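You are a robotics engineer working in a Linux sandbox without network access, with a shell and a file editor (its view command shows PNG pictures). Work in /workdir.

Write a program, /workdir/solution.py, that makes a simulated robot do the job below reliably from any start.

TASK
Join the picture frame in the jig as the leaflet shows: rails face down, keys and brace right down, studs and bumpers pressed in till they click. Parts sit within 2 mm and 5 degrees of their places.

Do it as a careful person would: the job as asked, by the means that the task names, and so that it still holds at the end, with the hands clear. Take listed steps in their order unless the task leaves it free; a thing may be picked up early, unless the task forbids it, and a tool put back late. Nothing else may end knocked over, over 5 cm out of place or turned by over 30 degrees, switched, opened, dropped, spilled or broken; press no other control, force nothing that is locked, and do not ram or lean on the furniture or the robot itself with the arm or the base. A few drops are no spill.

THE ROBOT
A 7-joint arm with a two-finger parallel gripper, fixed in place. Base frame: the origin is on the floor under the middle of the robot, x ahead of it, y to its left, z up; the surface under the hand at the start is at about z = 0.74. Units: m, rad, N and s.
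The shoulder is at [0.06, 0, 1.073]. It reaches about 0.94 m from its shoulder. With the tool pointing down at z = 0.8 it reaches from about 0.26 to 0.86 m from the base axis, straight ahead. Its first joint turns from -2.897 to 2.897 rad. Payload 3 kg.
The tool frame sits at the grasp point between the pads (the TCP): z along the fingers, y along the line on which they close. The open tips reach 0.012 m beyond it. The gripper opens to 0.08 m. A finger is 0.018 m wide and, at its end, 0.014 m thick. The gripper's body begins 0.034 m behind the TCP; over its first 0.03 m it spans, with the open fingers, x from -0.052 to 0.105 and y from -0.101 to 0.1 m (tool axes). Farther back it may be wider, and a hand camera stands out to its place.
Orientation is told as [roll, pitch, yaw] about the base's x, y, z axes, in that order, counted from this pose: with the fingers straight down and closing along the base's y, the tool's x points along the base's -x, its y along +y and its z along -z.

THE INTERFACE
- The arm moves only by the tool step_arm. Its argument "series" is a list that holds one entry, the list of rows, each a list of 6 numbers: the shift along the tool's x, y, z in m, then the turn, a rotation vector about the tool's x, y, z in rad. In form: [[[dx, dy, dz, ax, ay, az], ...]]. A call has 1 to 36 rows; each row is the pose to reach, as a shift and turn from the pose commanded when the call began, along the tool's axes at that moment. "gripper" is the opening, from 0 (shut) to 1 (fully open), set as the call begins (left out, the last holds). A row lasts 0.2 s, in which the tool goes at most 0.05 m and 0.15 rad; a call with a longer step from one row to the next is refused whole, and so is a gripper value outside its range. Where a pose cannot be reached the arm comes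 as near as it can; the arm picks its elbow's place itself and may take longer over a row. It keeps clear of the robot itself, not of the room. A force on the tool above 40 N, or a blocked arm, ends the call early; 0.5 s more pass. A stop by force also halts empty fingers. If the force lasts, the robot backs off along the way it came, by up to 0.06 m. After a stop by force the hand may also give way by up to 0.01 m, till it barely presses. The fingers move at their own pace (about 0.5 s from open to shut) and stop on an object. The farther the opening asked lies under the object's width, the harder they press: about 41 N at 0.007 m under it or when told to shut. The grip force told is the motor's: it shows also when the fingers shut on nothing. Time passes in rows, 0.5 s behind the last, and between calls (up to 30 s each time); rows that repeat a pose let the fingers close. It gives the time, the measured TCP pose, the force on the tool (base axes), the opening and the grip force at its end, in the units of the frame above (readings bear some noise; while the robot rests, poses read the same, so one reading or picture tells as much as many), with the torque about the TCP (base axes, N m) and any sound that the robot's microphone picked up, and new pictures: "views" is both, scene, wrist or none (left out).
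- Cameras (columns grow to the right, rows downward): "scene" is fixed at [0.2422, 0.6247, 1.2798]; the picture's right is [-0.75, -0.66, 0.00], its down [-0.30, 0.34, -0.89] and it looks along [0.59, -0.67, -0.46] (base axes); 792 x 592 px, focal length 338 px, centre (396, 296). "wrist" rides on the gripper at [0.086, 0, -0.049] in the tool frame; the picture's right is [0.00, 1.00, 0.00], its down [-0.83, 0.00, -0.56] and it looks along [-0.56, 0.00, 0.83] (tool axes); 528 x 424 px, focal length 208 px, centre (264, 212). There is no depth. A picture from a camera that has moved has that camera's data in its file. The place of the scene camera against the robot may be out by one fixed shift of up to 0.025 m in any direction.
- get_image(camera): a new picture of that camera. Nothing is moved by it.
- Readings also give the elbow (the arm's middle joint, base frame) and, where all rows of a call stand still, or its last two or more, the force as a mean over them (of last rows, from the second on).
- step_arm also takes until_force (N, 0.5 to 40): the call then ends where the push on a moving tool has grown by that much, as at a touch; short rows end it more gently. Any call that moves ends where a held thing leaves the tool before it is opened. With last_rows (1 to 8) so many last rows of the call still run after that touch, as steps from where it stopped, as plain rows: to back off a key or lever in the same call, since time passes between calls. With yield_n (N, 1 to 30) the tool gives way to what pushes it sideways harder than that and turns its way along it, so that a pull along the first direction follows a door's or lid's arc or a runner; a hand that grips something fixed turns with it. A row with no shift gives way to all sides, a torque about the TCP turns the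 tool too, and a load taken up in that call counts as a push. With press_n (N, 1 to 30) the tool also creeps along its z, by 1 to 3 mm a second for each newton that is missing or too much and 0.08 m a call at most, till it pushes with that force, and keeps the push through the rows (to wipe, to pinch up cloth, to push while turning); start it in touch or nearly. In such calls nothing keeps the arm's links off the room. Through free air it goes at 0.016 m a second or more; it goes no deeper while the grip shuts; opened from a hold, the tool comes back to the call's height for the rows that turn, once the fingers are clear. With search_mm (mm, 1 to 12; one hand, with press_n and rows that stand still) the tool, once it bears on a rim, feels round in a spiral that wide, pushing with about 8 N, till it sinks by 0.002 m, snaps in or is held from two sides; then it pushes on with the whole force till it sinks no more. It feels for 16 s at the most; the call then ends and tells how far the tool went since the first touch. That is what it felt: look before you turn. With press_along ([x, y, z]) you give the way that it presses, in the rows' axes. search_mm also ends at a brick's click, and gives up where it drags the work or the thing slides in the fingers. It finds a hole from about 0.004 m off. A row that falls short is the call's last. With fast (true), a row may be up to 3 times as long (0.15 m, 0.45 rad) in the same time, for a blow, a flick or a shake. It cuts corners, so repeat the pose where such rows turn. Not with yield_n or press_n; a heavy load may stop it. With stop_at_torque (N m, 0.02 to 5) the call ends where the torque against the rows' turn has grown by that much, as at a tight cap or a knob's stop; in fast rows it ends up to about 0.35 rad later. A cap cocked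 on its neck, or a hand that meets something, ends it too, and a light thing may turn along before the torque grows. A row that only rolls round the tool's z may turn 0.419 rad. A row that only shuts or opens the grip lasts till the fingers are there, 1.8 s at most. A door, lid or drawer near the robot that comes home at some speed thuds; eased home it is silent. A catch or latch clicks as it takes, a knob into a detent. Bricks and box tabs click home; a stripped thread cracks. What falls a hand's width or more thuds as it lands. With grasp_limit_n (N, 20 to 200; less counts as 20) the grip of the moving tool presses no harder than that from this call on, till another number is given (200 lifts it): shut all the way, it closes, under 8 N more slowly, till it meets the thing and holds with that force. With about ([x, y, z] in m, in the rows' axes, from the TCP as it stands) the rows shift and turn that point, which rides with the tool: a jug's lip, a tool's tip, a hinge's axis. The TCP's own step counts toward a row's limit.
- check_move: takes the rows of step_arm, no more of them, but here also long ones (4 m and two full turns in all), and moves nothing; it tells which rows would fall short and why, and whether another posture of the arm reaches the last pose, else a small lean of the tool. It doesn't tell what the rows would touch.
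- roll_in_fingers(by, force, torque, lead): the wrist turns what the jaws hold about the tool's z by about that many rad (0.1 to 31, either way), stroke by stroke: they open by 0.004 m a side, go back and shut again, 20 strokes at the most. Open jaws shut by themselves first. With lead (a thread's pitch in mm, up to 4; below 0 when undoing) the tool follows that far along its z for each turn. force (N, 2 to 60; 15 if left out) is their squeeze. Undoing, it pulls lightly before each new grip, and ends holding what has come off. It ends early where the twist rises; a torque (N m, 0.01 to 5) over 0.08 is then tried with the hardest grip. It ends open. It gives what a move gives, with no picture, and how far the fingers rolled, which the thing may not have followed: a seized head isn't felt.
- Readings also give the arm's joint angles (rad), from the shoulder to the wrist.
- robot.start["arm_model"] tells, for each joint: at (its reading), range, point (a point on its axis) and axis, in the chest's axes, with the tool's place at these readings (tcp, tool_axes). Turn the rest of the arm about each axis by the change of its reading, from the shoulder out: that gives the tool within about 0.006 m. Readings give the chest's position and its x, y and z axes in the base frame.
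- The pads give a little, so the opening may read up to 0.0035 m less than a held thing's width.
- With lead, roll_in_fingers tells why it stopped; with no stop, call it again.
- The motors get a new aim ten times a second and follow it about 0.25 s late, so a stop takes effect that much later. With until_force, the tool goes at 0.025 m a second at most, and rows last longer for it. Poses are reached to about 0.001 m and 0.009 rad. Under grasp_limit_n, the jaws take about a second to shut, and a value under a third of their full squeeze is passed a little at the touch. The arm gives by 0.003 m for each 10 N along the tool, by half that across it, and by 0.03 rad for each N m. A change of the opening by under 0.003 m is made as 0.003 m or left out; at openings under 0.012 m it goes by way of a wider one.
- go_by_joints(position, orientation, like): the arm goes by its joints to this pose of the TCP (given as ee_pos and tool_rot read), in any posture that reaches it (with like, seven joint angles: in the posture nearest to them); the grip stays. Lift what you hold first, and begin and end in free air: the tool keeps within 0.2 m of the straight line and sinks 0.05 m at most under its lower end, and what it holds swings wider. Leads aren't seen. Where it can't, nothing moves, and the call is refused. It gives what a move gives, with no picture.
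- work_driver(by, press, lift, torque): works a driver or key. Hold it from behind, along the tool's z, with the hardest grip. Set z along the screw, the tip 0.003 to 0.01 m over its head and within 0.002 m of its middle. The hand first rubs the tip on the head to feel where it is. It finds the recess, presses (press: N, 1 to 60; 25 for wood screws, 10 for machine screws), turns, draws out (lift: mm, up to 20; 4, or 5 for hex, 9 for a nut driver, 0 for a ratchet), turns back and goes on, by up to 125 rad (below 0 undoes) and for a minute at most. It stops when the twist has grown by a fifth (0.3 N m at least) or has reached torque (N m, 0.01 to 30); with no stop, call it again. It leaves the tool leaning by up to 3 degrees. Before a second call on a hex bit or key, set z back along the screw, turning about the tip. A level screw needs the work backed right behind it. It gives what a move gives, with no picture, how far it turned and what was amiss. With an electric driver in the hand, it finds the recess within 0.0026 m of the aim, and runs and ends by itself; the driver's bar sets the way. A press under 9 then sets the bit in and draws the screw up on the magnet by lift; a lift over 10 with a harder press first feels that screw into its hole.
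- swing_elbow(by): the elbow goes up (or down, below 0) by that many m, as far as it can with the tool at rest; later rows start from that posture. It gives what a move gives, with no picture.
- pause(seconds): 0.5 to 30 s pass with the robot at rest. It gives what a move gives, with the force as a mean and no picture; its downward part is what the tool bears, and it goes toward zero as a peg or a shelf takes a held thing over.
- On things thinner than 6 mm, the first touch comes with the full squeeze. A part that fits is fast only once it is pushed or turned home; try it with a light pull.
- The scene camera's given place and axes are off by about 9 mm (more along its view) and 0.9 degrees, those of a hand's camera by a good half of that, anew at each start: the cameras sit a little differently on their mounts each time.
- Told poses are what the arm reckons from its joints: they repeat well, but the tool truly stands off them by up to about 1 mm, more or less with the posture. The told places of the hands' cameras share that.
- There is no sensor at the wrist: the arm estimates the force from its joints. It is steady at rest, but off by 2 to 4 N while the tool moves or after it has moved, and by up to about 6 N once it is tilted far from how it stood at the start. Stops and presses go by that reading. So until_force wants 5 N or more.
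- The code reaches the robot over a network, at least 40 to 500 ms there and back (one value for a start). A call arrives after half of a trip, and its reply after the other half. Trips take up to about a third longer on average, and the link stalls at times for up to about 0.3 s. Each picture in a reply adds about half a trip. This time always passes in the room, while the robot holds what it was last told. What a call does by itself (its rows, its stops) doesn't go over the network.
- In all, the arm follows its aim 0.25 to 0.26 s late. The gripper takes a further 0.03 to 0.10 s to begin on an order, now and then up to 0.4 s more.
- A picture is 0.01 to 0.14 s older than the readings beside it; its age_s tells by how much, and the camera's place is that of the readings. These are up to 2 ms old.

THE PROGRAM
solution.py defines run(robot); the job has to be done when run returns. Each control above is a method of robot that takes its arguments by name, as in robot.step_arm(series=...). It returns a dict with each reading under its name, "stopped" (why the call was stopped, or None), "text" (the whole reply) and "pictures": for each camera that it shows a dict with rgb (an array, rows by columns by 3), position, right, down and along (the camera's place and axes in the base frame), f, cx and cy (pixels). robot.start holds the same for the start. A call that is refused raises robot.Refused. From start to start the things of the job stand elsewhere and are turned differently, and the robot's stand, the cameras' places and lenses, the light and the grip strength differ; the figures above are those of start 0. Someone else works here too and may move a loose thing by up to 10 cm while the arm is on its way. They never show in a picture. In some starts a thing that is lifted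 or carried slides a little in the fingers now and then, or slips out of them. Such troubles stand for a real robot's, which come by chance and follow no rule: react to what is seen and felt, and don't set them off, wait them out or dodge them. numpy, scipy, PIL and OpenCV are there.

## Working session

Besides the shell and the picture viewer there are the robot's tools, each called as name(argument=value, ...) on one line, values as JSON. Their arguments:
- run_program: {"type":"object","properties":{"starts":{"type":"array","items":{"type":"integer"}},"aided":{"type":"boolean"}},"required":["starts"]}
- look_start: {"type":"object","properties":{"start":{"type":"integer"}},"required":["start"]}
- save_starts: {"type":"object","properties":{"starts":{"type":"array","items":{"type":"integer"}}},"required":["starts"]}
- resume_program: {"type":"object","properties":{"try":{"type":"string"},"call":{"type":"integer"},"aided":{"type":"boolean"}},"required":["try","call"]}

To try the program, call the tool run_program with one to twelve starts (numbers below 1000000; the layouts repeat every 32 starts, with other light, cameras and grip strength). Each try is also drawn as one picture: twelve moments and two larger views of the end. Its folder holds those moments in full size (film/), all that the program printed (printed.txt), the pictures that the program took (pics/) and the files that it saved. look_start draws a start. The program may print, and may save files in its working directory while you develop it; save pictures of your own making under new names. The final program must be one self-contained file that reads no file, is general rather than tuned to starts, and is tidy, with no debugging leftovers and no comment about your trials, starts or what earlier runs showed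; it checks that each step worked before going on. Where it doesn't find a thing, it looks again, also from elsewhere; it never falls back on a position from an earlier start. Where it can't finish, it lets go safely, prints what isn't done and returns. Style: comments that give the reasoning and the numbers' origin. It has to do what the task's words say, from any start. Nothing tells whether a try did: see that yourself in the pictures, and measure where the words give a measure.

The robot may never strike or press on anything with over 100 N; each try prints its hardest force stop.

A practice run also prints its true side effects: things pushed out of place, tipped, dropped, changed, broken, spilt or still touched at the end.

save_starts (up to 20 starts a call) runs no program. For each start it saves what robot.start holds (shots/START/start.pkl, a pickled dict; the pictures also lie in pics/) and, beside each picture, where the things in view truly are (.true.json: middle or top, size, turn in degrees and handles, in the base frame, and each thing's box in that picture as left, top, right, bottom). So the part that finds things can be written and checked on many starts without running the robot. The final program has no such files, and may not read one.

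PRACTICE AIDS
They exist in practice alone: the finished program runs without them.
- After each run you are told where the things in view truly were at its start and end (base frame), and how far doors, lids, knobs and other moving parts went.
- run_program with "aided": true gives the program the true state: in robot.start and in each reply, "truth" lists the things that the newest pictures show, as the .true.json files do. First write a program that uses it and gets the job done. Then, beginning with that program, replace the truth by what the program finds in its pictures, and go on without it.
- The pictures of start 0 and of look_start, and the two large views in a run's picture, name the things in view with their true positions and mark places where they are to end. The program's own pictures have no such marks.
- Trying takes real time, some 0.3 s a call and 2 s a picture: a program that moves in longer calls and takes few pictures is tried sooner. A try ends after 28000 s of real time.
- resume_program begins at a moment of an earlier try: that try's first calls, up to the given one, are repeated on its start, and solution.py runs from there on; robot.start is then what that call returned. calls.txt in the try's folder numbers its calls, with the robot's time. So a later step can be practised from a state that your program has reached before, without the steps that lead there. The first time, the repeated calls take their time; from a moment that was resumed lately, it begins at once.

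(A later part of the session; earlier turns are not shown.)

```bash
cd /workdir && cat src/b_view.py src/c_arm.py
```

```text
# ---------------------------------------------------------------- pictures

def camera_pose(picture):
    """The told pose of a picture's camera in the base frame."""
    u, _, v = np.linalg.svd(np.array([picture["right"], picture["down"], picture["along"]]).T)
    T = pose(*1e3 * np.array(picture["position"]))
    T[:3, :3] = u @ v
    return T


class View:
    """A picture with the pose of its camera and, for the hand's camera, of the tool."""

    def __init__(self, picture, camera, tool=None, opening=80.0, grey=None):
        self.rgb = np.asarray(picture["rgb"], np.float32)
        self.f = picture["f"]
        self.centre = np.array([picture["cx"], picture["cy"]]) - 0.5
        self.size = np.array(self.rgb.shape[1::-1])
        self.camera, self.tool, self.opening = camera, tool, opening
        self.grey = np.ones(3) if grey is None else grey
        self.load = None
        self._maps = {}

    @property
    def eye(self):
        return self.camera[:3, 3]

    def project(self, points):
        q = (points - self.eye) @ self.camera[:3, :3]
        return self.centre + self.f * q[..., :2] / np.maximum(q[..., 2:], 1.0)

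    def on_plane(self, pixel, z):
        ray = self.camera[:3, :3] @ np.r_[(pixel - self.centre) / self.f, 1]
        return self.eye + ray * (z - self.eye[2]) / min(ray[2], -1e-3)

    def sees(self, points, border=4):
        """Which points lie in the picture and are not behind the hand."""
        uv = self.project(points)
        seen = np.all((uv > border) & (uv < self.size - 1 - border), -1)
        seen &= (points - self.eye) @ self.camera[:3, 2] > 15
        if self.tool is not None:
            start = apply(inv(self.tool), self.eye)
            ray = apply(inv(self.tool), points) - start + 1e-9
            for low, high in hand_boxes(self.opening):
                a, b = (low - 1 - start) / ray, (high + 1 - start) / ray
                enter, leave = np.minimum(a, b).max(-1), np.maximum(a, b).min(-1)
                seen &= (enter > leave) | (enter > 1) | (leave < 0)
        return seen

    def silhouette(self, shape, T):
        """Mask of the picture region that a part covers."""
        mask = np.zeros(self.rgb.shape[:2], np.uint8)
        for k, corners in enumerate(shape.corners):
            corners = apply(T, corners)
            if np.any((corners - self.eye) @ self.camera[:3, 2] > 15):
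                shape.paint(mask, k, self.project(corners))
        return mask

    def clear(self):
        """Mask of the pixels that neither the hand nor what it holds covers."""
        if "clear" not in self._maps:
            mask = np.ones(self.rgb.shape[:2], np.uint8)
            if self.tool is not None:
                for low, high in hand_boxes(self.opening):
                    uv = self.project(apply(self.tool, box_corners(low - 1.5, high + 1.5)))
                    cv2.fillConvexPoly(mask, cv2.convexHull(np.int32(np.clip(uv, -1e4, 1e4))), 0)
            if self.load:
                mask[cv2.dilate(self.silhouette(*self.load), np.ones((9, 9))) > 0] = 0
            self._maps["clear"] = mask.astype(np.float32)
        return self._maps["clear"]

    def tints(self):
        """Log ratios red/green and blue/green, which shade hardly alters, and brightness."""
        if "tints" not in self._maps:
            r, g, b = cv2.split(np.log(cv2.GaussianBlur(self.rgb, (0, 0), 0.6)
                                       / np.float32(self.grey) + 6))
            self._maps["tints"] = r - g, b - g, g
        return self._maps["tints"]

    def colour(self, name):
        """How surely each pixel shows this material, from 0 to 1."""
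        if name not in self._maps:
            red, blue, light = self.tints()
            if name == "red":
                sure = ramp(red, 0.55, 0.8) * ramp(blue, -0.9, -0.6)
            elif name == "green":
                sure = ramp(red, -0.06, -0.15)
            elif name == "wood":
                sure = ramp(red - blue, 0.25, 0.42) * ramp(red, 0.65, 0.5) * ramp(blue, -0.9, -0.7)
            elif name == "yellow":
                # Brass also has pale glints and mirrors the green board; wood is redder than both.
                sure = np.maximum(ramp(blue, -0.55, -0.75) * ramp(red, 0.8, 0.6),
                                  ramp(-blue - red, 0.25, 0.4) * ramp(red, -0.2, -0.1) * ramp(blue, -0.3, -0.4))
            else:
                sure = ramp(red, -0.1, -0.03) * ramp(red - blue, 0.4, 0.28)
            self._maps[name] = np.float32(sure)
        return self._maps[name]

    def bright_spots(self):
        """White things on the grey table differ from it only in being lighter than around."""
        light = self.tints()[2]
        width = 2 * int(16 * self.f / self.eye[2]) + 1
        above = cv2.morphologyEx(light, cv2.MORPH_TOPHAT, np.ones((width, width), np.uint8))
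        return np.float32(ramp(above, 0.04, 0.2)) * self.colour("white")

    def edge_distances(self):
        """For each of eight edge directions, every pixel's distance to the nearest such edge."""
        if "edges" not in self._maps:
            image = np.log(cv2.GaussianBlur(self.rgb, (0, 0), 0.9) + 25)
            dx, dy = (cv2.Sobel(image, -1, *way, scale=1000 / 8) for way in ((1, 0), (0, 1)))
            strongest = np.argmax(dx ** 2 + dy ** 2, 2)[..., None]
            dx, dy = (np.take_along_axis(d, strongest, 2)[..., 0] for d in (dx, dy))
            edges = cv2.Canny(np.int16(dx), np.int16(dy), 13, 24, L2gradient=True) > 0
            angle = np.arctan2(dy, dx)
            self._maps["edges"] = np.array([cv2.distanceTransform(
                np.uint8(~edges | (np.abs(np.sin(angle - k * PI / 8)) > 0.42)), cv2.DIST_L2, 3)
                for k in range(8)])
        return self._maps["edges"]

    def from_above(self, image, area, z, cell):
        """An image laid out on the plane at height z over (x0, y0, x1, y1), with its valid part."""
        x, y = np.meshgrid(np.arange(area[0], area[2], cell), np.arange(area[1], area[3], cell))
        points = np.dstack([x, y, np.full(x.shape, z)])
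        uv = np.float32(self.project(points))
        valid = cv2.remap(self.clear(), uv, None, cv2.INTER_NEAREST)
        valid *= (points - self.eye) @ self.camera[:3, 2] > 15
        return cv2.remap(image, uv, None, cv2.INTER_LINEAR) * valid, valid

    def edge_normals(self, points, tangents):
        along = self.project(points + 0.1 * tangents) - self.project(points)
        return along[:, ::-1] * (1, -1) / (np.linalg.norm(along, axis=1, keepdims=True) + 1e-12)

    def visible_edges(self, shape, T, rim_only, held=False):
        """Indices of the edge points of a part that show as single clean edges."""
        local_eye = apply(inv(T), self.eye)
        ray = local_eye - shape.points
        ray /= np.linalg.norm(ray, axis=1, keepdims=True)
        first, second = (ray * shape.normal).sum(1) > 0, (ray * shape.other).sum(1) > 0
        # Where both faces show, the second must be wide enough to tell its two edges apart.
        span = np.abs((np.cross(shape.across, shape.tangents) * ray).sum(1))
        span *= self.f / np.linalg.norm(local_eye - shape.points, axis=1)
        good = (first != second) | (first & second & (span > 3.5))
        if rim_only:
            good &= shape.rim
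        index = np.flatnonzero(good)
        index = index[self.sees(apply(T, shape.points[index]))]
        if self.load and not held:
            u, v = np.int32(np.rint(self.project(apply(T, shape.points[index])))).T
            index = index[self.clear()[v, u] > 0]
        if not rim_only:
            start = shape.points[index] + 0.2 * (shape.normal[index] + shape.other[index])
            march = start[:, None] + ray[index, None] * np.array([1, 2.5, 5, 8, 12, 17, 24])[:, None]
            index = index[~shape.contains(march).any(1)]
        return index

    def find_edges(self, points, tangents, reach):
        """The strongest colour step within `reach` pixels across each projected edge point.

        Returns where it lies, the edge's normal in the picture, and a weight (0: no edge).
        """
        uv, normal = self.project(points), self.edge_normals(points, tangents)
        along = normal[:, ::-1] * (-1, 1)
        steps = np.arange(-reach - 1.5, reach + 1.51, 0.25)
        line = uv[:, None] + steps[:, None] * normal[:, None]
        profile = sum(cv2.remap(self.rgb, np.float32(line + k * along[:, None]), None,
                                cv2.INTER_CUBIC, borderMode=cv2.BORDER_REPLICATE)
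                      for k in (-1, 0, 1)) / 3
        slope = 4 * np.linalg.norm(ndimage.gaussian_filter1d(profile, 2.0, axis=1, order=1), axis=2)
        peak = (slope >= np.roll(slope, 1, 1)) & (slope >= np.roll(slope, -1, 1))
        peak &= np.abs(steps) <= reach
        best = np.argmax(peak * slope * np.exp(-0.5 * (steps / reach) ** 2), 1).clip(1, len(steps) - 2)
        row = np.arange(len(best))
        a, b, c = slope[row, best - 1], slope[row, best], slope[row, best + 1]
        offset = steps[best] + 0.125 * (a - c) / np.minimum(a - 2 * b + c, -1e-6)
        contrast = b / (profile[row, best].max(1) + 30)
        weight = peak[row, best] * ramp(contrast, 0.025, 0.08)
        return uv + offset[:, None] * normal, normal, weight


def settle(misfit, weight, start, spread, scale, rounds=4):
    """Gauss-Newton on misfit(x), in pixels, heedless of points far more than `scale` off.

    `spread` tells how far each unknown may be expected to lie from zero.
    """
    x = start.copy()
    for _ in range(rounds):
        r = misfit(x)
        steps = np.minimum(spread, 1.0) * 1e-3
        J = np.array([(misfit(x + step) - r) / step.sum() for step in np.diag(steps)]).T
        # Neighbouring points share their errors, so each counts as good to one pixel only.
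        w = weight / (1 + (r / scale) ** 2)
        H = J.T @ (J * w[:, None]) + np.diag(spread ** -2.0)
        x -= np.linalg.solve(H, J.T @ (w * r) + x / spread ** 2)
    return x


def fit_edges(shape, T, views, spread, reaches=(3, 2, 1.5), rim_only=True, held=False,
              pivot=None, select=None):
    """Moves a part's pose till its edges lie on those in the views.

    `spread` is the doubt about the pose along and about the axes of `pivot`, or else the part's
    own.  Returns the pose, the share of its visible edge points that were found, and their number.
    """
    pivot = T if pivot is None else pivot
    x, spread, rest = np.zeros(6), np.array(spread, float), inv(pivot) @ T
    for reach in reaches:
        seen = []
        for view in views:
            index = view.visible_edges(shape, T, rim_only, held)
            if select is not None:
                index = index[select[index]]
            if len(index):
                seen.append((view, shape.points[index], *view.find_edges(
                    apply(T, shape.points[index]), shape.tangents[index] @ T[:3, :3].T, reach)))
        if not seen:
            return T, 0.0, 0

        def misfit(x):
            moved = pivot @ untwist(x) @ rest
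            return np.concatenate([((view.project(apply(moved, points)) - uv) * normal).sum(1)
                                   for view, points, uv, normal, _ in seen])

        weight = np.concatenate([s[-1] for s in seen])
        x = settle(misfit, weight, x, spread, reach / 3)
        T = pivot @ untwist(x) @ rest
    return T, np.mean((np.abs(misfit(x)) < 1) & (weight > 0.2)), len(weight)


def likeness(name, T, views, shifts=((0, 0, 0),), blur=1.3, held=False):
    """How well the views show a part at a pose, for each of some shifts of it: 1 at best.

    Its edges have to lie within about `blur` pixels of edges in the pictures, with its
    material inside its outline and not outside.
    """
    shape, shifts = SHAPES[name], np.array(shifts, float)
    total, count = np.zeros(len(shifts)), 20.0 / max(len(shape.points), 200) ** 0.5
    for view in views:
        index = view.visible_edges(shape, T, False, held)
        if len(index) < 3:
            continue
        points = apply(T, shape.points[index])
        normal = view.edge_normals(points, shape.tangents[index] @ T[:3, :3].T)
        uv = view.project(points + shifts[:, None])

        def pixels(offset):
            return tuple(np.int32(np.clip(uv + offset + 0.5, 0, view.size - 1)).T[::-1])

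        way = np.int32(np.rint(np.arctan2(normal[:, 1], normal[:, 0]) * 8 / PI)) % 8
        fit = np.exp(-0.5 * (view.edge_distances()[(way[:, None], *pixels(0))] / blur) ** 2)
        material, cover = view.colour(MATERIAL.get(name, "wood")), view.silhouette(shape, T)
        for offset in (2.5 * normal, -2.5 * normal):
            u, v = np.int32(np.clip(view.project(points) + offset + 0.5, 0, view.size - 1)).T
            shown, inside = material[pixels(offset)], cover[v, u, None] > 0
            # Grey table or more wood may well lie beside a part, but hardly more yellow.
            fit -= np.where(inside, 0.4 * (1 - shown), 0.4 * shown * (MATERIAL.get(name) == "yellow"))
        total += fit.sum(0)
        count += len(index)
    return total / count


def match_outline(image, valid, outlines, cell, angles, rim):
    """Best fit of outlines, surrounded by `rim` mm of something else, for every place.

    Returns the score, 1 at most, and its angle, as maps like `image`.
    """
    radius = int((max(np.linalg.norm(o, axis=1).max() for o in outlines) + rim) / cell) + 2
    signed = np.float32((image - 0.5) * valid)
    best, best_angle = np.full(image.shape, -1, np.float32), np.zeros(image.shape)
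    brush = cv2.getStructuringElement(cv2.MORPH_ELLIPSE, (2 * int(rim / cell) + 1,) * 2)
    for angle in angles:
        inside = np.zeros((2 * radius + 1,) * 2, np.uint8)
        turn = flat(0, 0, 0, angle)[:2, :2]
        cv2.fillPoly(inside, [np.int32((o @ turn.T / cell + radius) * 16) for o in outlines], 1,
                     shift=4)
        around = cv2.dilate(inside, brush) - inside
        kernel = np.float32(inside / inside.sum() - around / around.sum())
        score = cv2.filter2D(signed, -1, kernel, borderType=cv2.BORDER_CONSTANT)
        best_angle[score > best] = angle
        best = np.maximum(best, score)
    return best, best_angle


# ---------------------------------------------------------------- the arm

FINGERS_DOWN = np.diag([-1.0, 1.0, -1.0, 1.0])
TIP = 12.0          # the fingertips lie this far beyond the TCP
# The last joint's range, less a margin, as the hand's heading off the arm's own direction.
YAW_RANGE = (-1.9, 3.5)
STRETCH = 713.0     # shoulder to wrist; the arm is straight at 719


class Mishap(Exception):
    """A step went wrong in a way that calls for a new look and another try."""


def hand(x, y, z, yaw, tilt=0.0):
    """Tool pose with the camera behind as seen along `yaw`; a positive tilt lifts the camera."""
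    return flat(x, y, z, yaw) @ pitched(tilt) @ FINGERS_DOWN


def yaw_of(tool):
    return np.arctan2(-tool[0, 1], tool[1, 1])


class Arm:
    """The robot's controls in the working frame."""

    def __init__(self, robot):
        self.robot, self.reply = robot, robot.start
        self.base = np.eye(4)
        self.grey = None
        self.model = {key: np.array(value) for key, value in robot.start["arm_model"].items()}
        self.chest = pose(*1e3 * np.array(robot.start["chest position"]))
        self.chest[:3, :3] = np.array(robot.start["chest axes"]).T
        # How the camera and the fingers truly sit against their told poses.
        self.mount_error, self.finger_error = np.eye(4), np.eye(4)
        self.told_mount = inv(self.tool) @ camera_pose(robot.start["pictures"]["wrist"])
        self.load = None        # the held part's shape and its pose in the tool's frame
        self.clicked = False

    @property
    def tool(self):
        T = pose(*1e3 * np.array(self.reply["ee_pos"]))
        T[:3, :3] = Rotation.from_euler("xyz", self.reply["tool_rot"]).as_matrix()
        return self.base @ T @ FINGERS_DOWN @ self.finger_error

    @property
    def shoulder(self):
        return apply(self.base @ self.chest, 1e3 * self.model["point"][0])

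    @property
    def opening(self):
        return 1e3 * self.reply["grip_width"]

    @property
    def stopped(self):
        return self.reply["stopped"] or ""

    @property
    def mount(self):
        return inv(self.finger_error) @ self.told_mount @ self.mount_error

    def view(self):
        """The hand camera's picture of the last reply, or a new one."""
        pictures = self.reply.get("pictures") or self.robot.get_image(camera="wrist")["pictures"]
        camera = self.base @ camera_pose(pictures["wrist"]) @ self.mount_error
        view = View(pictures["wrist"], camera, camera @ inv(self.mount), self.opening, self.grey)
        if self.load:
            view.load = self.load[0], view.tool @ self.load[1]
        return view

    def bearing(self, point):
        x, y = np.subtract(point[:2], self.shoulder[:2])
        return np.arctan2(y, x)

    def wrist_yaw(self, tool):
        """The hand's heading off the arm's direction, cut in the middle of what it can't reach."""
        return wrap(yaw_of(tool) - self.bearing(tool[:3, 3]), np.mean(YAW_RANGE) - PI)

    def stretch(self, tool):
        """Shoulder to wrist, which is 207 behind the TCP and 88 beside the tool's axis."""
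        way = self.shoulder - apply(tool, (0, 0, -207))
        along = way @ tool[:3, 2]
        return np.hypot(along, np.sqrt(way @ way - along ** 2) - 88)

    def joints_for(self, tool):
        """Joint angles that reach a pose with the elbow straight up, or None."""
        goal, model = inv(self.base @ self.chest) @ tool, self.model
        rest = pose(*1e3 * model["tcp"])
        rest[:3, :3] = model["tool_axes"].T
        x, y = goal[:2, 3] - 1e3 * model["point"][0, :2]
        q = np.array([np.arctan2(y, x), 0.6, 0, 1.7, 0, 1.1, -self.wrist_yaw(tool)])
        for _ in range(25):
            T, lines = np.eye(4), []
            for angle, point, axis in zip(q - model["at"], 1e3 * model["point"], model["axis"]):
                lines.append((apply(T, point), T[:3, :3] @ axis))
                T = T @ pose(*point, angle * axis) @ pose(*-point)
            T = T @ rest
            error = np.r_[(goal - T)[:3, 3] / 300, twist(goal @ inv(T))[3:]]
            if np.linalg.norm(error) < 2e-3:
                low, high = model["range"].T
                return q if np.all((q > low + 0.12) & (q < high - 0.12)) else None
            points, axes = np.array(lines).transpose(1, 0, 2)
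            J = np.c_[np.cross(axes, T[:3, 3] - points) / 300, axes].T
            J[:, 2] = 0
            step = J.T @ np.linalg.solve(J @ J.T + 1e-4 * np.eye(6), error)
            q += step * min(1, 0.4 / np.abs(step).max())
        return None

    def reaches(self, tool):
        """Within reach and, if tilted, clear of the straight wrist, where the arm follows badly."""
        q = self.joints_for(tool) if self.stretch(tool) < STRETCH else None
        return q is not None and (q[5] > 0.25 or tool[2, 2] < -0.98)

    def elbow_astray(self):
        """Straight moves let the elbow wander off, till joints run out."""
        return abs(self.reply["joint angles"][2]) > 0.35

    def raise_elbow(self):
        tool, q = self.tool, self.joints_for(self.tool)
        if q is None or not self.elbow_astray():
            return
        tool = inv(self.base) @ tool @ FINGERS_DOWN
        try:
            self.reply = self.robot.go_by_joints(
                position=(tool[:3, 3] / 1e3).tolist(), like=q.tolist(),
                orientation=Rotation.from_matrix(tool[:3, :3]).as_euler("xyz").tolist())
            note("  elbow", q, self.reply["joint angles"], self.stopped)  #D
        except self.robot.Refused as refusal:
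            note("  elbow refused", refusal)  #D
            pass

    def run(self, poses, opening=None, look=False, **options):
        """Goes through poses, one a row.  Rows count from the measured pose, which takes out
        the arm's standing error."""
        if opening is not None:
            options["gripper"] = float(np.clip(opening / 80, 0, 1))
        start, told = self.finger_error @ inv(self.tool), inv(self.finger_error)
        rows = [(twist(start @ T @ told) * (1e-3, 1e-3, 1e-3, 1, 1, 1)).tolist() for T in poses]
        try:
            self.reply = self.robot.step_arm(series=[rows], views="wrist" if look else "none", **options)
        except self.robot.Refused as refusal:
            raise Mishap(f"a move was refused: {refusal}") from refusal
        self.clicked |= any(word in str(self.reply.get("heard")) for word in ("snap", "click"))
        note("  run", len(rows), twist(poses[-1])[:3], "->", twist(self.tool)[:3], self.reply["contact_force"], round(self.opening, 1), {k: v for k, v in options.items() if k != "press_along"}, self.stopped[:50], [(k, v) for k, v in self.reply.items() if k not in STD and not k.startswith("stop")])  #D

    def line(self, start, goal, step, turn=0.13):
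        """Poses from start to goal, turning the hand the way round that its joint allows."""
        way = goal[:3, 3] - start[:3, 3]
        yaw = (self.wrist_yaw(goal) - self.wrist_yaw(start)
               + wrap(self.bearing(goal[:3, 3]) - self.bearing(start[:3, 3])))
        lean = twist(inv(flat(0, 0, 0, yaw) @ start) @ goal)[3:]
        count = int(max(np.linalg.norm(way) / step, (abs(yaw) + np.linalg.norm(lean)) / turn)) + 1
        poses = []
        for s in np.arange(1, count + 1) / count:
            T = flat(0, 0, 0, s * yaw) @ start @ pose(turn=s * lean)
            T[:3, 3] = start[:3, 3] + s * way
            poses.append(T)
        return poses

    def move(self, *goals, step=40.0, rest=0, look=False, **options):
        """Moves straight from goal to goal, `step` mm a row.  False if it was stopped."""
        poses = [self.tool]
        for goal in goals:
            poses += self.line(poses[-1], goal, step)
        # A picture may be 0.14 s older than the readings: the arm has to be at rest by then.
        poses = poses[1:] + poses[-1:] * max(rest, 2 * look)
        while poses:
            # Calls are cut so that no row turns by more than half a turn from their start.
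            turned = np.cumsum([np.linalg.norm(twist(inv(a) @ b)[3:])
                                for a, b in zip([self.tool] + poses, poses[:36])])
            count = int(np.sum(turned < 3.0))
            self.run(poses[:count], look=look and count == len(poses), **options)
            poses = poses[count:]
            if self.stopped:
                return False
        return True

    def travel(self, goal, height, **options):
        """Goes to a pose by way of a safe height of the TCP."""
        here = self.tool
        way = [raised(T, height - T[2, 3]) for T in (here, goal) if T[2, 3] < height - 1]
        return self.move(*way, goal, **options)

    def camera_at(self, x, y, z, yaw, tilt=0.0):
        """Tool pose that puts the camera at a point, or as near to it as the arm reaches."""
        tool = hand(0, 0, 0, yaw, tilt)
        tool[:3, 3] = (x, y, z) - (tool @ self.mount)[:3, 3]
        bearing = self.bearing(tool[:3, 3])
        while self.stretch(tool) > STRETCH - 12:
            tool = pose(-5 * np.cos(bearing), -5 * np.sin(bearing)) @ tool
        return tool
```

```bash
cd /workdir && cat src/d_jig.py src/e_find.py
```

```text
# ---------------------------------------------------------------- finding the jig

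class Stuck(Exception):
    """The job can't go on."""


def spot_jig(view, z):
    """The likeliest pose of the jig in a view from the base frame, and its score.

    The camera may sit a centimetre off along its view, which is like another height.
    """
    score, T = max((match_corners(view, (-500, -1000, 1100, 1000), z + dz)
                    for dz in (-14, -7, 0, 7, 14)), key=lambda match: match[0])
    # The jig looks the same from both sides; the leaflet's reader stands where the robot does.
    away = T[:2, 1] @ T[:2, 3] > 0
    return score, flat(*T[:2, 3], z, heading(T) + (0 if away else PI))


def match_corners(view, area, z, cell=4.0):
    """Score and pose of the best match of the jig's red corners over a board at height z."""
    red, valid = view.from_above(view.colour("red"), area, z + CORNER_Z, cell)
    rows, columns = np.nonzero(red > 0.5)
    if len(rows) < 20:
        return 0.0, np.eye(4)
    r0, c0 = max(rows.min() - 60, 0), max(columns.min() - 60, 0)
    part = np.s_[r0:rows.max() + 60, c0:columns.max() + 60]
    score, angle = match_outline(red[part], valid[part], [c.prisms[0][0] for c in CORNERS],
                                 cell, np.radians(np.arange(-90, 90, 0.75 * cell)), 16)
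    row, column = np.unravel_index(score.argmax(), score.shape)
    x, y = area[0] + cell * (column + c0), area[1] + cell * (row + r0)
    return score.max(), flat(x, y, z, angle[row, column])


def find_jig(arm):
    """Sets the working frame on the jig, to a few mm."""
    z = 740 - TABLE_Z
    scene = arm.robot.start["pictures"]["scene"]
    guesses = [spot_jig(view, z) for view in (arm.view(), View(scene, camera_pose(scene)))]
    spots = [T[:2, 3] for score, T in sorted(guesses, key=lambda g: -g[0]) if score > 0.15]
    spots += [640 * np.array([np.cos(a), np.sin(a)]) for a in (0, 0.7, -0.7, 1.4, -1.4)]
    for _ in range(10):
        if not spots:
            break
        spot = spots.pop(0)
        bearing = arm.bearing(spot)
        x, y = spot - 110 * np.array([np.cos(bearing), np.sin(bearing)])
        arm.travel(arm.camera_at(x, y, z + 290, bearing), z + 200, look=True, opening=80)
        score, T = spot_jig(arm.view(), z)
        note("jig", [g[0] for g in guesses], score)  #D
        if score > 0.2 and np.hypot(*(T[:2, 3] - spot)) > 80:
            spots.insert(0, T[:2, 3])
        elif score > 0.4:
            arm.base = inv(T)
            return
    raise Stuck("the jig is not to be seen")


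def calibrate(arm):
    """Finds the jig's exact pose and the camera's true seat from views of the red corners.

    Turning the hand between views shows the camera's sideways error, tilting it the rest.
    """
    views = []
    for x, y, z, yaw, tilt in ((0, -90, 235, 0, 0), (0, -20, 165, 0, 0.45), (-50, -60, 125, -0.8, 0),
                               (-120, -60, 110, -1.3, 0), (-50, -110, 110, 0.4, -0.2),
                               (50, -110, 110, -0.4, 0), (120, -60, 110, 1.3, 0), (50, -20, 150, 1.3, 0.4)):
        arm.travel(arm.camera_at(x, y, z, PI / 2 + yaw, tilt), 75, look=True)
        views.append(arm.view())
    if not solve_calibration(arm, views):
        return False
    locate_fingers(arm, views)
    return True


def locate_fingers(arm, views):
    """The fingers stand off their told place by a millimetre, as the open pads' edges show."""
    # On each pad: its joint with the finger, its front edge at the tip and its rear edge.
    edges = [((9, 49.2, z), (0, 0, 1)) for z in range(-3, 8, 2)]
    edges += [((x, y, z), (0, 1, 0)) for x, z in ((9, 9.33), (-9, -5.36)) for y in range(42, 47)]
    points, tangents = np.array(edges, float).transpose(1, 0, 2)
    points, tangents = np.vstack([points, points * (1, -1, 1)]), np.vstack([tangents, tangents])
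    for view in views:
        view.camera = arm.mount
    shift = np.zeros(3)
    for reach in (5, 3, 2, 1.5):
        uv, normal, weight = map(np.array, zip(*(view.find_edges(points + shift, tangents, reach)
                                                 for view in views)))
        shift = settle(lambda x: ((views[0].project(points + x) - uv) * normal).sum(2).ravel(),
                       weight.ravel(), shift, np.ones(3), reach / 3)
    arm.finger_error = arm.finger_error @ pose(*shift)
    note("fingers", shift)  #D


def solve_calibration(arm, views):
    told = [view.camera @ inv(arm.mount_error) for view in views]
    # Unknowns: the camera's shift and turn on its mount, the jig's shift and turn, and how far
    # blur makes red spread beyond an outline.
    spread = np.array([6, 6, 6, 0.015, 0.015, 0.015, 20, 20, 10, 0.003, 0.003, 0.1, 0.3])
    x = np.zeros(13)

    def set_cameras(x):
        for view, camera in zip(views, told):
            view.camera = inv(untwist(x[6:])) @ camera @ untwist(x)

    for count, reach in ((1, 8), (1, 4), (2, 8), (2, 4), (99, 16), (99, 10), (99, 5), (99, 3), (99, 2), (99, 1.5)):
        set_cameras(x)
        seen = []
        for view in views[:count]:
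            for corner in CORNERS:
                index = view.visible_edges(corner, np.eye(4), True)
                # The inner faces are bevelled, and while the fit is coarse only outlines
                # against the background can be told from their neighbours.
                outer = (np.abs(corner.points[index, :2]) > (120, 90)).any(1)
                end = (np.abs(corner.points[index, :2]) < (75.5, 45.5)).any(1)
                hidden = ((view.eye - corner.points[index]) * corner.other[index]).sum(1) < 0
                keep = (outer | end) & (hidden | (reach < 2.5))
                if keep.any():
                    points = corner.points[index[keep]]
                    uv, normal, weight = view.find_edges(points, corner.tangents[index[keep]], reach)
                    out = view.project(points + corner.other[index[keep]]) - view.project(points)
                    normal *= np.sign((out * normal).sum(1, keepdims=True))
                    if reach > 2.5:
                        red = [cv2.remap(view.colour("red"), np.float32(uv + k * normal)[None], None,
                                         cv2.INTER_LINEAR)[0] for k in (-2, 2)]
                        weight *= red[0] > red[1] + 0.3
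                    seen.append((view, points, uv, normal, hidden[keep], weight))
        if not seen:
            return False

        def misfit(x):
            set_cameras(x)
            return np.concatenate([((view.project(points) - uv) * normal).sum(1) + x[12] * hidden
                                   for view, points, uv, normal, hidden, _ in seen])

        weight = np.concatenate([s[-1] for s in seen])
        x = settle(misfit, weight, x, spread, reach / 3)
    found = np.mean((np.abs(misfit(x)) < 1) & (weight > 0.2))
    arm.mount_error = untwist(x)
    arm.base = inv(untwist(x[6:])) @ arm.base
    plate = np.array([(px, py, PLATE_Z) for px in range(-60, 61, 10) for py in range(-40, 41, 10)])
    u, v = np.int32(views[0].project(plate)).T
    grey = np.median(views[0].rgb[v, u], 0)
    arm.grey = grey / grey[1]
    note("calib", x[:3], np.degrees(x[3:6]), "jig", twist(inv(arm.base))[:3], np.degrees(twist(inv(arm.base))[3:]), "bias", x[12], "found", found, len(weight), "rms", 1.48 * np.median(np.abs(misfit(x))), "grey", grey)  #D
    return found > 0.6


def fit_jig(T, view, seated, reaches=(4, 2.5, 1.5)):
    """Corrects the jig's pose from the outlines of its corners, where no seated part hides them.

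    Returns the pose, and the share of the outline that was found, or None if too little shows.
    """
    jig = SHAPES["jig"]
    x, y, z = np.abs(jig.points).T
    ray = apply(inv(T), view.eye) - jig.points
    outline = ((ray * jig.normal).sum(1) > 0) != ((ray * jig.other).sum(1) > 0)
    outline &= ((x > 127) | (y > 97) | (x < 75.5) | (y < 45.5)) & (x < 128) & (y < 98) & (z >= PLATE_Z)
    # Far off, the edges lie too close together in the picture.
    outline &= np.hypot(*ray.T[:2]) < 1.6 * ray[:, 2]
    u, v = np.int32(np.clip(view.project(apply(T, jig.points)), 0, view.size - 1)).T
    for part in seated:
        outline &= cv2.dilate(view.silhouette(part.shape, part.pose), np.ones((5, 5)))[v, u] == 0
    T, found, count = fit_edges(jig, T, [view], (1, 1, 0.01, 1e-4, 1e-4, reaches[0] / 2000), reaches,
                                rim_only=False, select=outline)
    note("  jig", twist(T)[:2], 1e3 * twist(T)[5], found, count)  #D
    return T, found if count > 15 else None


# ---------------------------------------------------------------- finding the parts

WORK_AREA = (-680, -420, 620, 420)


class Part:
    def __init__(self, name, T, score=1.0):
        self.name, self.shape, self.pose, self.score = name, SHAPES[name], T, score

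    @property
    def middle(self):
        return apply(self.pose, self.shape.middle)


class Relief:
    """Height map of the fixed things and of some parts, a cell a millimetre."""

    def __init__(self, parts):
        x0, y0, x1, y1 = WORK_AREA
        self.origin = np.array([x0, y0])
        self.top = np.full((y1 - y0, x1 - x0), TABLE_Z, np.float32)
        self._grown = {}
        for shape in (BOARD, BLOCKS):
            self._add(shape, np.eye(4))
        for part in parts:
            self._add(part.shape, part.pose)

    def _add(self, shape, T):
        for k, corners in enumerate(shape.corners):
            corners = apply(T, corners) - (*self.origin, 0)
            left, top = np.maximum(np.int32(corners[:, :2].min(0)) - 1, 0)
            right, bottom = np.maximum(np.int32(corners[:, :2].max(0)) + 3, 0)
            window = self.top[top:bottom, left:right]
            if not window.size:
                continue
            covered = shape.paint(np.zeros(window.shape, np.uint8), k, corners[:, :2] - (left, top))
            x, y, height = corners[corners[:, 2].argmax()]
            if abs(T[2, 2]) > 0.8:
                v, u = np.indices(window.shape)
                height = np.minimum(height, height - ((u + left - x) * T[0, 2]
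                                                      + (v + top - y) * T[1, 2]) / T[2, 2])
            np.maximum(window, height, out=window, where=covered > 0, casting="unsafe")

    def height(self, points, margin=0):
        """The greatest height within `margin` of each point."""
        if margin not in self._grown:
            brush = cv2.getStructuringElement(cv2.MORPH_ELLIPSE, (2 * margin + 1,) * 2)
            self._grown[margin] = cv2.dilate(self.top, brush)
        cells = np.clip(np.rint(points[..., :2] - self.origin), 0, np.array(self.top.shape[::-1]) - 1)
        return self._grown[margin][np.int32(cells[..., 1]), np.int32(cells[..., 0])]

    def clears(self, points, margin, gap):
        return np.all(self.height(points, margin) < points[:, 2] - gap)

    def room(self, tool, opening):
        """How many mm the fingers have to spare sideways; 0 if any of the hand would touch."""
        body = apply(tool, HAND_BODY)
        if not self.clears(body, 5, 2) or near_leaflet(body, 0):
            return 0
        finger = FINGER + (0, opening / 2, 0)
        fingers = apply(tool, np.vstack([finger, finger * (1, -1, 1)]))
        return next((margin for margin in (5, 3, 2, 1) if self.clears(fingers, margin, 0.8)), 0)

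    def lay(self, shape, T, off_centre=0.0):
        """The pose in which a bar comes to rest if it is let down level: its weight lowest."""
        grid = np.array(list(itertools.product(*(
            np.linspace(a + 1, b - 1, n) for a, b, n in zip(shape.low, shape.high, (58, 7, 4))))))
        points = apply(T, grid[shape.contains(grid)])
        middle = apply(T, shape.middle + (off_centre, 0, 0))
        under = apply(T, shape.vertices)[:, 2].min()
        lift = self.height(points) - under
        low = points[:, 2] < under + 1.5
        arms = np.c_[np.ones(len(points)), points[:, :2] - middle[:2]]
        z, gx, gy = optimize.linprog([1, 0, 0], -arms[low], -lift[low],
                                     bounds=[(None, None), (-0.3, 0.3), (-0.3, 0.3)]).x
        return pose(*middle + z * UP, (gy, -gx, 0)) @ pose(*-middle) @ T


def near_leaflet(points, margin):
    x, y, z = points.T
    face = np.minimum(TABLE_Z + (y + margin / 5 - LEAFLET_Y) * LEAFLET_SLOPE, LEAFLET_Z)
    return np.any((np.abs(x) < LEAFLET_X + 5 + margin) & (z < face + 5))


def resting(name, x, y, z, yaw, attitude):
    """Pose of a part, turned by `attitude` from its proper way up, on level ground at z."""
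    shape = SHAPES[name]
    T = flat(x, y, 0, yaw) @ attitude @ pose(*-shape.middle)
    return raised(T, z - apply(T, shape.vertices)[:, 2].min())


UPRIGHT, LYING, ON_SIDE, UPSIDE_DOWN = np.eye(4), pitched(-PI / 2), pose(turn=(PI / 2, 0, 0)), pitched(PI)
LEANING = pitched(-0.93)        # a bumper may rest on its rim and the tip of its pin


def shifts_within(reach, step, axes=((1, 0, 0), (0, 1, 0))):
    steps = np.arange(-int(reach / step), int(reach / step) + 1) * step
    return np.array(list(itertools.product(steps, steps))) @ np.array(axes, float)


def best_fit(guesses, views, reach, count=4):
    """The likeliest among (name, pose) guesses, each tried within `reach` and then refined."""
    scale = np.mean([view.eye[2] / view.f for view in views])
    shifts, tried = shifts_within(reach, max(2 * scale, reach / 8)), []
    for name, T in guesses:
        scores = likeness(name, T, views, shifts, blur=2.2)
        tried.append((scores.max(), name, pose(*shifts[scores.argmax()]) @ T))
    parts = []
    for _, name, T in sorted(tried, key=lambda t: -t[0]):
        if sum(part.name == name for part in parts) < count:
            T = refine(name, T, views)
            parts.append(Part(name, T, likeness(name, T, views)[0]))
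    note("  fit", *['%s %.2f %.1f,' % (p.name[:3], p.score, p.pose[2, 2]) for p in parts])  #D
    return max(parts, key=lambda part: part.score)


def refine(name, T, views):
    """A resting part's pose is free on the ground; its height and lean are nearly known."""
    upward = np.abs(T[2, :3]) > 0.7
    leaning = np.abs(T[2, :3]).max() < 0.9995
    shift = np.where(upward, 2.0 if leaning else 0.5, 3.0)
    turn = np.where(upward, 0.15, 0.04 if leaning else 0.004)
    if SHAPES[name].round:
        turn[2] = 1e-4
    return fit_edges(SHAPES[name], T, views, np.r_[shift, turn], (4, 2.5, 1.5, 1.5), False)[0]


def locate_bar(names, x, y, yaw, views, relief, reach):
    """A rail or the brace about there, either way round."""
    name, guesses = names[0], []
    for turn in (0, PI)[:1 if name == "brace" else 2]:
        level = resting(name, x, y, 0, yaw + turn, UPRIGHT)
        # Over an edge a bar may have tipped either way.
        lays = [relief.lay(SHAPES[name], level, off) for off in (-reach, reach)]
        for T in lays[:1 if np.allclose(*lays, atol=0.01) else 2]:
            guesses += [(name, T @ flat(0, 0, 0, a)) for a in np.arange(-2, 3) * reach / 400]
    part = best_fit(guesses, views, reach)
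    if len(names) > 1:
        part.name = "bottom rail" if has_holes(part.pose, views) else "plain rail"
        part.shape = SHAPES[part.name]
    return part


def has_holes(T, views):
    """Whether a long rail shows dark spots where the bottom rail has its holes."""
    darkness = []
    for view, hole in itertools.product(views, SHAPES["bottom rail"].holes):
        points = apply(T, np.c_[np.vstack([circle(1.5, 8), circle(8, 8)]) + hole, np.zeros(16)])
        if view.sees(points).all():
            u, v = np.int32(view.project(points) + 0.5).T
            light = view.tints()[2][v, u]
            darkness.append(np.median(light[8:]) - light[:8].mean())
    note("  holes", np.array(darkness))  #D
    return len(darkness) > 0 and np.mean(darkness) > 0.2


def locate_small(names, x, y, views, relief, reach):
    """A key, stud or bumper about there, whichever way up."""
    guesses = []
    around = relief.height(shifts_within(reach, reach / 2) + (x, y, 0))
    for name, z in itertools.product(names, np.unique(np.round(around))):
        if name == "key":
            ways = [(a, yaw) for a in (UPRIGHT, ON_SIDE, LYING) for yaw in np.arange(12) * PI / 12]
        else:
            ways = [(UPRIGHT, 0), (UPSIDE_DOWN, 0)] + [(LYING, yaw) for yaw in np.arange(30) * PI / 15]
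            ways += [(LEANING, yaw) for yaw in np.arange(20) * PI / 10 if name == "bumper"]
        guesses += [(name, resting(name, x, y, z, yaw, attitude)) for attitude, yaw in ways]
    for name, hole in itertools.product(set(names) - {"key"}, HOLDER_HOLES):
        if np.hypot(x - hole[0], y - hole[1]) < reach + 4:
            guesses.append((name, resting(name, *hole, HOLDER_Z - 9, 0, UPRIGHT)))
    return best_fit(guesses, views, reach, 6)


def locate_held(name, held, view):
    """A held part's pose in the tool's frame, and its score.

    Between the pads it can only shift in their plane and turn about the line between them.
    One view hardly tells how far off it is, so a slide is taken to go downward, unless the
    camera looks that way.  The pads' grooves keep a round part from turning.
    """
    shape, tool = SHAPES[name], view.tool
    middle = tool @ pose(z=5)
    ray, down = -apply(inv(middle), view.eye), -tool[2, :3]
    ray, down = np.arctan2(ray[0], ray[2]), np.arctan2(down[0], down[2])
    pivot = middle @ pitched(down if abs(np.sin(down - ray)) > 0.5 else ray + PI / 2)
    shifts, tried = np.arange(-6, 12, 0.5)[:, None] * pivot[:3, 2], []
    for turn in [0] if shape.round else np.arange(-12, 13) * (0.015 if shape.long else 0.05):
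        T = pivot @ pitched(turn) @ inv(pivot) @ tool @ held
        scores = likeness(name, T, [view], shifts, 2.0, held=True)
        tried.append((scores.max() - 0.1 * abs(turn), pose(*shifts[scores.argmax()]) @ T))
    spread = (0.7 if shape.long else 0.1, 0.2, 3, 0.003, 0.003 if shape.round else 0.1, 0.003)
    poses = [tool @ held] + [fit_edges(shape, T, [view], spread, rim_only=False, held=True, pivot=pivot)[0]
                             for T in (tool @ held, max(tried, key=lambda t: t[0])[1])]
    scores = [likeness(name, T, [view], held=True)[0] for T in poses]
    # The more a pose differs from the expected one, the better it has to fit.
    best = np.argmax(np.subtract(scores, (0, 0.12, 0.25)))
    note("  held", np.array(scores), best)  #D
    return inv(tool) @ poses[best], scores[best]


def seen_from_above(views, images, z, cell, known):
    """The mean of the views' images on a plane, without what the known things cover.

    Steep views count most, since they show things of any height at their true place.
    """
    x, y = np.meshgrid(np.arange(WORK_AREA[0], WORK_AREA[2], cell),
                       np.arange(WORK_AREA[1], WORK_AREA[3], cell))
    total, weight = 0, 0
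    for view, image in zip(views, images):
        hidden = sum(np.float32(view.silhouette(*thing)) for thing in known) + np.zeros(image.shape)
        cv2.fillConvexPoly(hidden, cv2.convexHull(np.int32(view.project(LEAFLET).clip(-1e4, 1e4))), 1)
        hidden = np.float32(cv2.dilate(hidden, np.ones((3, 3))) > 0)
        laid, valid = view.from_above(image, WORK_AREA, z, cell)
        valid *= 1 - view.from_above(hidden, WORK_AREA, z, cell)[0]
        slant = np.hypot(x - view.eye[0], y - view.eye[1]) / view.eye[2]
        valid = valid * (slant < 1.5) / (1 + slant ** 2) ** 3
        total, weight = total + laid * valid, weight + valid
    return np.float32(total / (weight + 1e-6)), np.float32(weight > 0.01)


def peaks(score, cell, least, spacing, count):
    """Places (x, y, row, column) of the highest separate maxima of a map of the work area."""
    score, found = score.copy(), []
    while len(found) < count and score.max() > least:
        row, column = np.unravel_index(score.argmax(), score.shape)
        found.append((WORK_AREA[0] + cell * column, WORK_AREA[1] + cell * row, row, column))
        cv2.circle(score, (int(column), int(row)), int(spacing / cell), -1, -1)
    return found


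def find_board(views):
    """The green board's pose, which is the working frame unless the jig has been moved."""
    green, valid = seen_from_above(views, [view.colour("green") for view in views], 0, 5.0, [])
    score, angle = match_outline(green, valid, [BOARD.prisms[0][0]], 5.0, np.radians(np.arange(-30, 31)), 25)
    x, y, row, column = peaks(score, 5.0, -2, 5, 1)[0]
    T, found, count = fit_edges(BOARD, flat(x, y, 0, angle[row, column]), views,
                                (5, 5, 0.01, 1e-4, 1e-4, 0.02), (5, 3, 1.5))
    note("board", twist(T)[:2], np.degrees(heading(T)), score.max(), found, count)  #D
    return T if found > 0.5 else np.eye(4)


def nearest_views(views, x, y, count=3):
    point = np.array([[x, y, 10.0]])
    seeing = [view for view in views if view.sees(point, 10)[0]] or views
    return sorted(seeing, key=lambda view: np.linalg.norm(view.eye - point))[:count]


def overlap(bar, other):
    """Whether a good part of a bar would lie inside another."""
    line = bar.shape.middle + np.linspace(-0.8, 0.8, 17)[:, None] * (bar.shape.high[0], 0, 0)
    return other.shape.contains(apply(inv(other.pose) @ bar.pose, line)).mean() > 0.2


def find_parts(views, wanted, known):
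    """Looks for the wanted parts (names, with repeats) in views from high up."""
    wanted, found = list(wanted), []

    def cover(names=PARTS):
        return [(part.shape, part.pose) for part in known + found if part.name in names]

    def accept(part, least):
        note("found", part.name, part.middle, np.degrees(heading(part.pose)), "up %.2f" % part.pose[2, 2], part.score, part.score > least)  #D
        if part.score > least:
            wanted.remove(part.name)
            found.append(part)
        return part.score > least

    # The best fits are taken first, long before short, as a short outline also matches a piece of
    # a longer part.  The second round is for bars that touch or lie on those of the first.
    for least in (0.55, 0.4):
        wood, valid = seen_from_above(views, [view.colour("wood") for view in views], 16, 3.0,
                                      cover() + [(BLOCKS, np.eye(4))])
        relief, bars = Relief(known + found), []
        for kind in (LONG_RAILS, ("short rail",), ("brace",)):
            if names := [name for name in kind if name in wanted]:
                score, angle = match_outline(wood, valid, [SHAPES[kind[0]].prisms[0][0]], 3.0,
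                                             np.radians(np.arange(0, 180 if "brace" in kind else 360, 4)), 14)
                bars += [locate_bar(names, x, y, angle[row, column], nearest_views(views, x, y), relief, 10)
                         for x, y, row, column in peaks(score, 3.0, 0.3, 45, 7)]
        for bar in sorted(bars, key=lambda bar: -bar.score - bar.shape.high[0] / 400):
            if bar.name in LONG_RAILS and bar.name not in wanted:
                bar = Part(LONG_RAILS[bar.name == LONG_RAILS[0]], bar.pose, bar.score)
            if bar.name in wanted and not any(overlap(bar, other) for other in found):
                accept(bar, least)
    relief = Relief(known + found)
    # Rails have spots of their own, so only a part that is nowhere else is looked for on them.
    for names, on_rails in itertools.product((("key", "stud"), ("bumper",)), (False, True)):
        if not any(name in wanted for name in names):
            continue
        images = [view.bright_spots() if "bumper" in names else view.colour("yellow") for view in views]
        spots = seen_from_above(views, images, 12, 2.0, cover(names if on_rails else PARTS))[0]
        spots = cv2.GaussianBlur(spots, (0, 0), 2.5)
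        spots -= cv2.GaussianBlur(spots, (0, 0), 8)
        for x, y, row, column in peaks(spots, 2.0, 0.25 if on_rails else 0.08, 20, 10):
            if candidates := [name for name in names if name in wanted]:
                note("  spot", x, y, spots[row, column])  #D
                part = locate_small(candidates, x, y, nearest_views(views, x, y, 2), relief, 9)
                # Glinting brass shows no clean edges from afar, unlike the matt keys.
                if part.score < 0.5 and "stud" in candidates and part.name == "key":
                    part = Part("stud", resting("stud", x, y, relief.height(part.middle), 0, LYING), 0.2)
                accept(part, 0.1 if part.name == "stud" else 0.45)
    return found
```

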